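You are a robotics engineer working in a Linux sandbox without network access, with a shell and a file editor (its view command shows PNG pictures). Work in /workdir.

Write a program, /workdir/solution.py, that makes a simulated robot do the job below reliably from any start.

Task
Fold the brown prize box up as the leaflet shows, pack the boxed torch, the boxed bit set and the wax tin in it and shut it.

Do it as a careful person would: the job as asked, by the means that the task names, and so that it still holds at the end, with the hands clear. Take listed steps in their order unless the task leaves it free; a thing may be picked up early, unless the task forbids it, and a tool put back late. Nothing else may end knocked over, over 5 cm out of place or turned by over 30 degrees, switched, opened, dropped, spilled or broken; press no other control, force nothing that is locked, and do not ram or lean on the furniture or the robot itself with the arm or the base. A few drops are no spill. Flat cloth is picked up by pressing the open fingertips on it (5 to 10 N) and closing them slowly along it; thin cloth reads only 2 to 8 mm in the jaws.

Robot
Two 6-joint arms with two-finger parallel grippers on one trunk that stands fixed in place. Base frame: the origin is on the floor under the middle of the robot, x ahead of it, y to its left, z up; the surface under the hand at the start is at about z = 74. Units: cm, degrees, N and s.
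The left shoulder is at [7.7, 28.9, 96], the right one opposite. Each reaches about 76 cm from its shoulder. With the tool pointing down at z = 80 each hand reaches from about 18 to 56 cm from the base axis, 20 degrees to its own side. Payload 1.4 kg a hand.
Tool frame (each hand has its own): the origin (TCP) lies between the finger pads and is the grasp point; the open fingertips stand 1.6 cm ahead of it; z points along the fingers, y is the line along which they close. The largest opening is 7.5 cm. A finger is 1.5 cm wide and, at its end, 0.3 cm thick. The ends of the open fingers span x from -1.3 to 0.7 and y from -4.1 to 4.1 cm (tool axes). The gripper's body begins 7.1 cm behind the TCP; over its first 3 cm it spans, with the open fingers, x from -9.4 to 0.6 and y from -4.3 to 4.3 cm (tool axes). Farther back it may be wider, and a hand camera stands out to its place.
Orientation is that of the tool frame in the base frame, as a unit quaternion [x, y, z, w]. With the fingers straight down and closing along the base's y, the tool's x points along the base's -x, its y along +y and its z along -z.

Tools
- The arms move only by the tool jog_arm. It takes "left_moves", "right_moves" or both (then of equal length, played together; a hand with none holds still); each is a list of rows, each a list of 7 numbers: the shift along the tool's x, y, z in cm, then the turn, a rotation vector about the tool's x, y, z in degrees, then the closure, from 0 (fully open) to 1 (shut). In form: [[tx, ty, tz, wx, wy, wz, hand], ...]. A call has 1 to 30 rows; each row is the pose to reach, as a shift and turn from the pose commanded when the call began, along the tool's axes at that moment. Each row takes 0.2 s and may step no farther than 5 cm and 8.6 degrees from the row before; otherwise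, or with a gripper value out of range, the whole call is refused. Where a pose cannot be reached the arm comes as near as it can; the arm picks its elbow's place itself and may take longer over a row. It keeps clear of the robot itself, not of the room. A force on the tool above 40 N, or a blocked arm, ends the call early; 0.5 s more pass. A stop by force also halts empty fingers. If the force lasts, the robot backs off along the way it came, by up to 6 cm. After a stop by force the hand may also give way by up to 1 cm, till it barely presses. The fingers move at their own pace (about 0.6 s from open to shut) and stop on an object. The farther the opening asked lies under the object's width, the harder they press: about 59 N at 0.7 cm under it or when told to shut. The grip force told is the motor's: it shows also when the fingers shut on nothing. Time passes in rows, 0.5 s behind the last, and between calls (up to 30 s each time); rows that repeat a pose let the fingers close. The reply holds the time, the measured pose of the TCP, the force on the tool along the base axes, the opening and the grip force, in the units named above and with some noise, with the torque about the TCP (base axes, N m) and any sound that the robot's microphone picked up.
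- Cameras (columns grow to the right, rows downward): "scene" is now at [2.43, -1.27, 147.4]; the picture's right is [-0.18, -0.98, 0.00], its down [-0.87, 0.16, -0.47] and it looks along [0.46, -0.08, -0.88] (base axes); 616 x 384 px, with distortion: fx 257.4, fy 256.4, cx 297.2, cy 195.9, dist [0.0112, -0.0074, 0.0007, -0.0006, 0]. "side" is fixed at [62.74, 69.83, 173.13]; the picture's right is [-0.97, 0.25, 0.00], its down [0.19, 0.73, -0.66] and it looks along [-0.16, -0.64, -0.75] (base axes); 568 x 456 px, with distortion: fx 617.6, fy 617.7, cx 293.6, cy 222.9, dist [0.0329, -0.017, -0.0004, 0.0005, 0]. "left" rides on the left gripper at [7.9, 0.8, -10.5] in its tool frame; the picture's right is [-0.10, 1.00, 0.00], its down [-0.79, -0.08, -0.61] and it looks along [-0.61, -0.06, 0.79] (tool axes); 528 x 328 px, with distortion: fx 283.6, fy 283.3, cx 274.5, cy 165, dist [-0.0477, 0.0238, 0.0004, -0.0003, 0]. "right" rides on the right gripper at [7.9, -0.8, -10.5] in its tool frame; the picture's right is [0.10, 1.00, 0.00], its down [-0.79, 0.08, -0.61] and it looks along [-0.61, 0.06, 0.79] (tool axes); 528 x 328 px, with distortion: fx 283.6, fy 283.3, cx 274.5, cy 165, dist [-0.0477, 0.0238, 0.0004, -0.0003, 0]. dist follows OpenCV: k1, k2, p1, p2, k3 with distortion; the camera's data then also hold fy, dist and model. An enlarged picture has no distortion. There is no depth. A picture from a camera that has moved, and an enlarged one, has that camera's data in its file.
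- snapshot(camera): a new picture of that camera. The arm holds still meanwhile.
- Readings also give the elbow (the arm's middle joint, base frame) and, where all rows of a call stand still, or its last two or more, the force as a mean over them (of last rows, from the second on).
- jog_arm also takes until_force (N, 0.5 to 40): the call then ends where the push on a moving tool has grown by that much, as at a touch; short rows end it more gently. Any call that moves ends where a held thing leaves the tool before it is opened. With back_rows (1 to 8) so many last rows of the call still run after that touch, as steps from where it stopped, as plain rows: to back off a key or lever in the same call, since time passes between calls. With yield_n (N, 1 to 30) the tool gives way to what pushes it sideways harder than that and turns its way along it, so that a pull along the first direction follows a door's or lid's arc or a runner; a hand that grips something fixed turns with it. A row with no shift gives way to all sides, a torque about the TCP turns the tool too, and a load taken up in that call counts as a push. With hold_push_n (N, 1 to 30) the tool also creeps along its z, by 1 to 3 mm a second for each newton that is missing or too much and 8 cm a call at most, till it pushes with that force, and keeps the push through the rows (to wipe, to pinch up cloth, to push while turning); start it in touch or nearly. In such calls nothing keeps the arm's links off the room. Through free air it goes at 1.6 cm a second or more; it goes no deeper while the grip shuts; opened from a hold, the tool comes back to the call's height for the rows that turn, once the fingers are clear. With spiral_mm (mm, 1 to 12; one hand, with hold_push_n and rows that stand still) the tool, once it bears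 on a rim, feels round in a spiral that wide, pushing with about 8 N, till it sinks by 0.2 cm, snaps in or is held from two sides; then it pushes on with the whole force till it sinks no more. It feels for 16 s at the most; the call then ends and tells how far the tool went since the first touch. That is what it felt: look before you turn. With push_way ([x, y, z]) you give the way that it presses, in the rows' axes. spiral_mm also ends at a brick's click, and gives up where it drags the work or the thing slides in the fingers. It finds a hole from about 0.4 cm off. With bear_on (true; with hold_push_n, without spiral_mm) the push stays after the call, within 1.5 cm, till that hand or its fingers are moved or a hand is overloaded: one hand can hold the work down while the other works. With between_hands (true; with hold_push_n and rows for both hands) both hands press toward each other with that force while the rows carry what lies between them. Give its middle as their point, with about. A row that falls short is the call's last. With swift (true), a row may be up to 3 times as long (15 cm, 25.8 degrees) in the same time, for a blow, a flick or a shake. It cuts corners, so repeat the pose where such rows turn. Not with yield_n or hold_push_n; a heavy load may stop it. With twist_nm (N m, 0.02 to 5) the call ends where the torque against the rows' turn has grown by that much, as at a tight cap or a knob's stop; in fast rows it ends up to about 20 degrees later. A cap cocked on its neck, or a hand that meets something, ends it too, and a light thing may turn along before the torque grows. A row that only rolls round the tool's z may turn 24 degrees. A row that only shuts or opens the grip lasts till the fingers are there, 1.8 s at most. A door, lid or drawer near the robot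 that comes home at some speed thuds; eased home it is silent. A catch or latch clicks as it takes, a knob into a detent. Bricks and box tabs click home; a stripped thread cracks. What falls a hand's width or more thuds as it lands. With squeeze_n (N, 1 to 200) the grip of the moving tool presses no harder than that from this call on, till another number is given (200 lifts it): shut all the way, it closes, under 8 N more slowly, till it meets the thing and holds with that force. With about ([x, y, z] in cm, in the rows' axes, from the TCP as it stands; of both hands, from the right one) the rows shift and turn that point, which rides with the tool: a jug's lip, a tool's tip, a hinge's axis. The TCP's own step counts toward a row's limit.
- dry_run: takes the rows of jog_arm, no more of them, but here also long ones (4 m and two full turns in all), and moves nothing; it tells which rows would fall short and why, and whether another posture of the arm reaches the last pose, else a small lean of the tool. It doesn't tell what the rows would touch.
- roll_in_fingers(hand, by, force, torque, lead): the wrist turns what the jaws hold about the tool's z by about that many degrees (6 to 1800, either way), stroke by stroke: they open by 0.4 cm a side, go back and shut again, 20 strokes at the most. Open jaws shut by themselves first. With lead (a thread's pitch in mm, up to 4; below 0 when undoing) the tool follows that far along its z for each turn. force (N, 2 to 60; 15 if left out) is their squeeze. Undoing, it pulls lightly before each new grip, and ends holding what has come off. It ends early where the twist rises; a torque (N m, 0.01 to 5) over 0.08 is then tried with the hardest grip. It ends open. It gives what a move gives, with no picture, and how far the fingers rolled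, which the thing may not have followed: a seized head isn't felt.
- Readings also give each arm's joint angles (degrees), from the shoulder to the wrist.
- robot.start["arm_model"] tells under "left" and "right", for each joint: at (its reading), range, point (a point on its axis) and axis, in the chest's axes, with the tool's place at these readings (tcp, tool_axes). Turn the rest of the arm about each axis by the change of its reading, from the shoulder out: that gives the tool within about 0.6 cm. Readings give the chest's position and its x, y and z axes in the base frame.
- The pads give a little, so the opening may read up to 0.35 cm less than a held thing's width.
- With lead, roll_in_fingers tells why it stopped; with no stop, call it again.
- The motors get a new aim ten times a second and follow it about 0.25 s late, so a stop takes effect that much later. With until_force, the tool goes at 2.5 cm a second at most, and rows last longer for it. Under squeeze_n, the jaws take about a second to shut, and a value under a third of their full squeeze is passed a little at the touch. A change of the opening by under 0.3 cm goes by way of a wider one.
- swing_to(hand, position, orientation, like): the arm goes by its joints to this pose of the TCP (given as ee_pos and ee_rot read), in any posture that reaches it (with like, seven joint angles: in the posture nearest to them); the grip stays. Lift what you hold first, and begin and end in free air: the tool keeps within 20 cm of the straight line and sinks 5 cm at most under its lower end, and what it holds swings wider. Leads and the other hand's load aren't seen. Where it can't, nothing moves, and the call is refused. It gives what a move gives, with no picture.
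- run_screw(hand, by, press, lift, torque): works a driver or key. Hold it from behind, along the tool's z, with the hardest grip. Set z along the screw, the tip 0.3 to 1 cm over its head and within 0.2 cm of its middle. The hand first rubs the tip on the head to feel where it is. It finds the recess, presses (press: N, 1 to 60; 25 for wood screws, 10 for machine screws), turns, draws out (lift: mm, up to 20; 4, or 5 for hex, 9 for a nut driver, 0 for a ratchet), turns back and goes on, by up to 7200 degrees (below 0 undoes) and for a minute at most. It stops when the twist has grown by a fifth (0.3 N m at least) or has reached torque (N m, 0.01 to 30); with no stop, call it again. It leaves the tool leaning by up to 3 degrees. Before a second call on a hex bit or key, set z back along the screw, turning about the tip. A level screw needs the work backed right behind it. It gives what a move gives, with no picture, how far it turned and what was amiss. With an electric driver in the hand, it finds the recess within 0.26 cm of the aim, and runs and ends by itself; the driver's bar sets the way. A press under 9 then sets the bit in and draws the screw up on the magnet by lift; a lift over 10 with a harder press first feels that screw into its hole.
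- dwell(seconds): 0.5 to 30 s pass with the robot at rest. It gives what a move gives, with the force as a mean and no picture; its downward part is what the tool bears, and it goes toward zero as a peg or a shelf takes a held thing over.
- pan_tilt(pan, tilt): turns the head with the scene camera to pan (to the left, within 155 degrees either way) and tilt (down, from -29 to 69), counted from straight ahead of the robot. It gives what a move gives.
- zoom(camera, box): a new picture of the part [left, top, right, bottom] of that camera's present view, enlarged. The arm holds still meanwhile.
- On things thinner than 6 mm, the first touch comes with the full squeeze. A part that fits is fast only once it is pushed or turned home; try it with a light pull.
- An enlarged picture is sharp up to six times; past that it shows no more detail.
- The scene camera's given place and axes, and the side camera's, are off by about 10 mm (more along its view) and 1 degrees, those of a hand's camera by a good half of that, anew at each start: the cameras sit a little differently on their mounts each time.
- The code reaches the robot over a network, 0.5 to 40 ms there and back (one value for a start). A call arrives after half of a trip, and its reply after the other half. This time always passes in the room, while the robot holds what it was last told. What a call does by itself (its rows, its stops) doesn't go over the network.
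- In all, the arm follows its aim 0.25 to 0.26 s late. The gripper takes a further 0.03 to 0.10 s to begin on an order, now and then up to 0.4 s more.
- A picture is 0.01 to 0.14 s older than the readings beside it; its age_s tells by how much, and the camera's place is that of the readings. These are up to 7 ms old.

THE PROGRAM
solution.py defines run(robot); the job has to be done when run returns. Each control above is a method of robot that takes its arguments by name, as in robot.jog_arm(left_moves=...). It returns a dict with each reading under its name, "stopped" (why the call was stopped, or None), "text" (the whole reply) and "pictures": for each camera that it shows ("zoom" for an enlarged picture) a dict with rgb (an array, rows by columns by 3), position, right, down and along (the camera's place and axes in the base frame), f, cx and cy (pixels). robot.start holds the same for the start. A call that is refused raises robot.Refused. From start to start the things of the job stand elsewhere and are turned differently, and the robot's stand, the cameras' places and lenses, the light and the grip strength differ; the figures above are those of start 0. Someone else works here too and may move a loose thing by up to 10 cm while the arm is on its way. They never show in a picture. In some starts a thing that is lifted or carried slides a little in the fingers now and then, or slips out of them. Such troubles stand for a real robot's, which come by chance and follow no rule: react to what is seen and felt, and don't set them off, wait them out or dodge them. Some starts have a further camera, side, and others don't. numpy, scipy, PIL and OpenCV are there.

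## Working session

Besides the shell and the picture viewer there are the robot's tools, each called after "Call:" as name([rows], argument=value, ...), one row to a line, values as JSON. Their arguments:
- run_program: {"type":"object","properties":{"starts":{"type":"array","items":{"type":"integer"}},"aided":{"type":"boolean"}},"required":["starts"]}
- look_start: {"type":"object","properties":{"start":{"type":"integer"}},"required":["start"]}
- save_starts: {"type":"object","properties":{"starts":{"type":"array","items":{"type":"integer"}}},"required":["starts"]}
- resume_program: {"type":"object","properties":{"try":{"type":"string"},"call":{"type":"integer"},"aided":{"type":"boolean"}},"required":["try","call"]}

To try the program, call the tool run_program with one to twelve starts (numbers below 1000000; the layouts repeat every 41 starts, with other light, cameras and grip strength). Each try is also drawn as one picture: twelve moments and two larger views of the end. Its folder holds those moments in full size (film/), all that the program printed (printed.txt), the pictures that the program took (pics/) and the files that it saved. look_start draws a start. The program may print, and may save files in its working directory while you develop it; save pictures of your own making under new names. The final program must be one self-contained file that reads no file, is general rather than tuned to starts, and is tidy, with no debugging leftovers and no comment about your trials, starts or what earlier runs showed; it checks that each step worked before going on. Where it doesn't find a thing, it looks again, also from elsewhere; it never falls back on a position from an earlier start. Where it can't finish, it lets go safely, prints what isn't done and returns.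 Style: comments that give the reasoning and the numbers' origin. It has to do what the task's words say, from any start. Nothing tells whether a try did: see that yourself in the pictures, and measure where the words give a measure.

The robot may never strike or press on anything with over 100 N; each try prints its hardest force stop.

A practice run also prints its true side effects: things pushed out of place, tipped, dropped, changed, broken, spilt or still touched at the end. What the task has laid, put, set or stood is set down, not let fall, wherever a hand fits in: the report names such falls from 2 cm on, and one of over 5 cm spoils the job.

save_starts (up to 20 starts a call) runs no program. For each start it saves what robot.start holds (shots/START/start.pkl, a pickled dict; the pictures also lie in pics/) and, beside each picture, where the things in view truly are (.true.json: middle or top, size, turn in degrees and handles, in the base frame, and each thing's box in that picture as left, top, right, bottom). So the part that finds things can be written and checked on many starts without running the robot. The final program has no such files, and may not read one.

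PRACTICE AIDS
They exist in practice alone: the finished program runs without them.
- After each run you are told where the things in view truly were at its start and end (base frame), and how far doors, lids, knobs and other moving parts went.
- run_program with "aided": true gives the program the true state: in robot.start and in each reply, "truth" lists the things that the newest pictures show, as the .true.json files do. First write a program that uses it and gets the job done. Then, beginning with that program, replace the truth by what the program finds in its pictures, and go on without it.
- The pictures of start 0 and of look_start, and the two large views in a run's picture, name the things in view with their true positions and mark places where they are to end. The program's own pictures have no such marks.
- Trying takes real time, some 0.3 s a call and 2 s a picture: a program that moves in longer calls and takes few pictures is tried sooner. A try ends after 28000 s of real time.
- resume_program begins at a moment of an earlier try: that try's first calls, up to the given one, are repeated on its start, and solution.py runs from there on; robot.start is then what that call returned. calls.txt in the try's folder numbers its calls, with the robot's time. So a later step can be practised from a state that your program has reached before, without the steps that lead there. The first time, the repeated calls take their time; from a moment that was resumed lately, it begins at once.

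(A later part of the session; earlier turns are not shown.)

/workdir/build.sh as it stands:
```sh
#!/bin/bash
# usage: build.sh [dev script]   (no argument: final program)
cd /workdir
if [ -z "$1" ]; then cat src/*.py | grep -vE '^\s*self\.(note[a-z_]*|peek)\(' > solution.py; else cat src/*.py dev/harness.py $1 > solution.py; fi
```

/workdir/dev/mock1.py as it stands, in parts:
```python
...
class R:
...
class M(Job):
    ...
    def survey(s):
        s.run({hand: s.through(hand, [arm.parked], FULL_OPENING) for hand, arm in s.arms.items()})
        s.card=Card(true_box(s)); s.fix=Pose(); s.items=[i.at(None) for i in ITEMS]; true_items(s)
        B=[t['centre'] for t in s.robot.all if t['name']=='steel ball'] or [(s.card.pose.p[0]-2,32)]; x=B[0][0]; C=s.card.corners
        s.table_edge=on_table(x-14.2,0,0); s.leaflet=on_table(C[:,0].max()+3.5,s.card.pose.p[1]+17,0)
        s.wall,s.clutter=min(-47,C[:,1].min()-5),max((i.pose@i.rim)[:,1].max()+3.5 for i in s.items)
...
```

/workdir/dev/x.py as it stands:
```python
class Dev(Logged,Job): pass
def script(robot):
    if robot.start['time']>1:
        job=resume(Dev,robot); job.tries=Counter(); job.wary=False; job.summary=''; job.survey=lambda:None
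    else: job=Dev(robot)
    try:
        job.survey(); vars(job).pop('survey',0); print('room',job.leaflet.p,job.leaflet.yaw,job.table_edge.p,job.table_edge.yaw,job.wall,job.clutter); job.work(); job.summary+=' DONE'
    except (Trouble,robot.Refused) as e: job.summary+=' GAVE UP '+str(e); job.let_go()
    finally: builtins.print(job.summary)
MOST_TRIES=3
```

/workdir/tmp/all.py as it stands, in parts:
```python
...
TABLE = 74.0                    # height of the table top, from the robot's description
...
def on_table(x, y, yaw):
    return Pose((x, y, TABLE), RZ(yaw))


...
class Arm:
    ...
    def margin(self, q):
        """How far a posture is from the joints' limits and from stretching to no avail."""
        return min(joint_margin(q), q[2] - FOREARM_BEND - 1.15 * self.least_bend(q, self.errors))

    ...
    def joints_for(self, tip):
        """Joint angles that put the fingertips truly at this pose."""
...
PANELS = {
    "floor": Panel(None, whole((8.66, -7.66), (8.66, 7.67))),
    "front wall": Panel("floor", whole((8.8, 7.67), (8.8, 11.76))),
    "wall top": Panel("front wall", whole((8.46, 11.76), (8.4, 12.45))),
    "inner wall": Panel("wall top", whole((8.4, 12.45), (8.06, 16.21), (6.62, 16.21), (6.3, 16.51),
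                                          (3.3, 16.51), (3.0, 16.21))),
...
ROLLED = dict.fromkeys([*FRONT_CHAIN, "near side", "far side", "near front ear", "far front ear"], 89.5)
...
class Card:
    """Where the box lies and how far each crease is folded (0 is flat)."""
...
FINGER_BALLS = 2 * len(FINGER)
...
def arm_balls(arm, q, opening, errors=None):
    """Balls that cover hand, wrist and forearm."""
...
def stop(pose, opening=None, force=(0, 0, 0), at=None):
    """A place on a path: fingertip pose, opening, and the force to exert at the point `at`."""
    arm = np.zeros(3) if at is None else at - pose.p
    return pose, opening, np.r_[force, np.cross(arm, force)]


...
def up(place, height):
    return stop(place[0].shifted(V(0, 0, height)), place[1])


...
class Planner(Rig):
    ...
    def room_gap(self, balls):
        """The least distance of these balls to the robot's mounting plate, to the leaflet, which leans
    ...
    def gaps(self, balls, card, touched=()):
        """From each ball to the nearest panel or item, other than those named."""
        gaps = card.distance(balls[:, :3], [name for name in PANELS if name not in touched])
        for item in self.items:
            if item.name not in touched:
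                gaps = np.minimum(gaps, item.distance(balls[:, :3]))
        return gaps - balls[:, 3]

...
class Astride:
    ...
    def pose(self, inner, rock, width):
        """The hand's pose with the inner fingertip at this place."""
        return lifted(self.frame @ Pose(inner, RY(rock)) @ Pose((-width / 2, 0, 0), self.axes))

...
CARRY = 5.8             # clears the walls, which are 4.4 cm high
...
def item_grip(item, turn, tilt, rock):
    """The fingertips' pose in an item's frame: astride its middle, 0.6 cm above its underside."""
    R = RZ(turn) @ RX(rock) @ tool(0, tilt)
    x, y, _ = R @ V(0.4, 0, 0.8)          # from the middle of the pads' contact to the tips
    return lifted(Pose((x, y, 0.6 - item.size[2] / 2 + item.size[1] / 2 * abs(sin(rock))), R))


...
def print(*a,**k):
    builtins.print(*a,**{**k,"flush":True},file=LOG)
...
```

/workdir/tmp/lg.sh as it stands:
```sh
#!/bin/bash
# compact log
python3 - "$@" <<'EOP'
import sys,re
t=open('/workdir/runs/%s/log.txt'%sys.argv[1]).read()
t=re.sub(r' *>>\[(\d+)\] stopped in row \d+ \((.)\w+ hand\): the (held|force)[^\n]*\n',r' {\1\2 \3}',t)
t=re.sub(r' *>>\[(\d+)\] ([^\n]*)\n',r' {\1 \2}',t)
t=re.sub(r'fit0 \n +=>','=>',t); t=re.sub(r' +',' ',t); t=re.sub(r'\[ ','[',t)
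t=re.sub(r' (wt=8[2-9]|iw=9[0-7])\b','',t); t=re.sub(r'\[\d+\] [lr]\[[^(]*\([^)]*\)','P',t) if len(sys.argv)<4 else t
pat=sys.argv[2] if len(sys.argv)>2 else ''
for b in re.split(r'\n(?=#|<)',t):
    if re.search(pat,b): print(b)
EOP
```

```bash
cd /workdir; cat > tmp/q.py <<'EOF'
import sys;sys.path.insert(0,'/workdir/dev')
from mock1 import *
j=M(R(17)); j.log=''
j.survey(); j.card=Card(on_table(41,-7,12),{**dict.fromkeys(PANELS,77),**ROLLED,'floor':0,'back wall':48,'lid':7,'near back ear':86,'far back ear':86})
item=j.items[0]; print(item.pose.p,item.pose.yaw,j.leaflet.p,j.clutter)
arm=j.arms['left']
for e in (-6,-3,0,3,6):
  arm.errors[3]=e; arm.errors[6]=0.35*e; arm.errors[2]=1; out=[]
  for turn,tilt,rock in product((0,180),(30,37,44,50,56),(0,-12,12,-24,24)):
    d=stop(item.pose@item_grip(item,turn,tilt,rock),5.4); q=arm.joints_for(d[0]); m=min(arm.margin(q),arm.margin(arm.joints_for(up(d,CARRY)[0]))); b=arm_balls(arm,q,5.4); body=b[FINGER_BALLS:]
    if m>1: out.append(f'{tilt},{rock}:m{m:.0f} t{(body[:,2]-body[:,3]-TABLE).min():.1f} f{(b[:FINGER_BALLS,2]-b[:FINGER_BALLS,3]-TABLE).min():.1f} g{j.gaps(b,j.card,[item.name]).min():.1f} r{j.room_gap(b):.1f}')
  print(e,out[:9])
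EOF
OMP_NUM_THREADS=1 python tmp/q.py; bash tmp/lg.sh $(ls runs | grep start58 | tail -1) "pack" full | cut -c1-150 | head -5; grep -h "^cal left" runs/*start58/log.txt runs/*start17/log.txt | sed 's/.*\[/[/'; grep -h "^cal" runs/08[0-6]*/log.txt | sed 's/.*\[//' | awk '{printf "%s ",$4}'
```

```text
[66.4 14.8 75.3] -32.0 [58.85 10.5  74.  ] 23.942755734272854
-6 ['37,-24:m10 t4.3 f0.5 g2.4 r-3.1', '44,0:m7 t2.4 f1.1 g1.7 r-0.7', '44,-12:m18 t2.6 f0.8 g1.4 r-2.3', '44,-24:m26 t2.7 f0.5 g1.2 r-1.8', '50,0:m22 t0.9 f1.1 g0.8 r-0.4', '50,-12:m29 t1.2 f0.8 g0.7 r-1.3', '50,12:m13 t1.2 f0.9 g1.2 r-0.6', '50,-24:m35 t1.4 f0.5 g0.6 r-0.8', '56,0:m33 t-0.6 f1.1 g0.6 r-0.5']
-3 ['30,-24:m3 t5.7 f0.6 g3.8 r-4.2', '37,-12:m17 t4.3 f0.8 g2.7 r-3.0', '37,-24:m26 t4.2 f0.5 g2.4 r-2.9', '44,0:m25 t2.4 f1.1 g1.6 r-0.6', '44,-12:m33 t2.6 f0.8 g1.4 r-2.2', '44,12:m14 t2.7 f0.9 g2.2 r-0.8', '44,-24:m40 t2.7 f0.5 g1.1 r-1.7', '50,0:m37 t0.9 f1.1 g0.8 r-0.4', '50,-12:m43 t1.2 f0.8 g0.6 r-1.2']
0 ['30,-12:m4 t5.9 f0.8 g4.1 r-3.6', '30,-24:m20 t5.7 f0.5 g3.7 r-4.1', '37,0:m19 t4.1 f1.1 g2.9 r-1.3', '37,-12:m30 t4.3 f0.8 g2.6 r-3.0', '37,-24:m38 t4.2 f0.5 g2.3 r-2.9', '44,0:m37 t2.4 f1.1 g1.6 r-0.6', '44,-12:m44 t2.6 f0.8 g1.4 r-2.2', '44,12:m28 t2.7 f0.9 g2.1 r-0.8', '44,-24:m50 t2.7 f0.5 g1.1 r-1.7']
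3 ['30,-12:m2 t5.8 f0.8 g4.1 r-3.6', '30,-24:m16 t5.7 f0.5 g3.7 r-4.2', '37,0:m15 t4.1 f1.1 g2.9 r-1.3', '37,-12:m24 t4.3 f0.8 g2.6 r-3.0', '37,-24:m32 t4.2 f0.5 g2.3 r-2.9', '44,0:m31 t2.4 f1.1 g1.5 r-0.6', '44,-12:m38 t2.6 f0.8 g1.3 r-2.2', '44,12:m23 t2.6 f0.8 g2.1 r-0.8', '44,-24:m43 t2.7 f0.5 g1.1 r-1.7']
6 ['30,-12:m2 t5.8 f0.8 g4.1 r-3.7', '30,-24:m14 t5.6 f0.4 g3.7 r-4.4', '37,0:m13 t4.0 f1.0 g2.9 r-1.3', '37,-12:m22 t4.2 f0.7 g2.6 r-3.0', '37,-24:m29 t4.2 f0.4 g2.3 r-3.0', '44,0:m29 t2.3 f1.0 g1.6 r-0.6', '44,-12:m35 t2.6 f0.7 g1.3 r-2.3', '44,12:m21 t2.6 f0.8 g2.2 r-0.8', '44,-24:m40 t2.6 f0.4 g1.1 r-1.8']
#433 pack boxed torch TROUBLE NoRoom no hand can get there
[434] (35.7,-5.4,14.9) bw=52 l=5 lf=81 fbe=88
=> [436 870s] (36.3,-7.3,14.4) T (36.5,-7.3,15.3) bw=52 l=5 lf=81 fbe=88 [34.8 11.6] [10.7 17.2] [21.5 18.5]
#436 pack boxed torch TROUBLE NoRoom no hand can get there
[437] (35.7,-5.4,14.9) bw=52 l=5 lf=81 fbe=88
[-0.4  0.4  1.2 -0.6  0.8  1.8  0.8 -2.2 -0.1]
[-0.4  0.4  1.3 -0.7  0.7  1.7  0.8 -2.2 -0.1]
[ 0.6  0.2  1.4 -0.6  0.8  1.2 -2.2 -1.5 -0.2]
1. 2.6 -0.6 2.9 -8. -0.9 -0.7 2.7 -0.9 -1.8 2.8 -6. -1.1 0.7 3.7 4.6 1.3 1.2 0.5 0.9 0.8 3.1 -0.5 -0. 2.5 3.7 -1.2 -1. -5.4 -3.8 -2.8 -1.6 5. 1.1 -1.5 0.1 1. -1.6 
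```

```bash
cd /workdir; bash build.sh dev/x.py; python -c "import solution"
```

```text
(no output)
```

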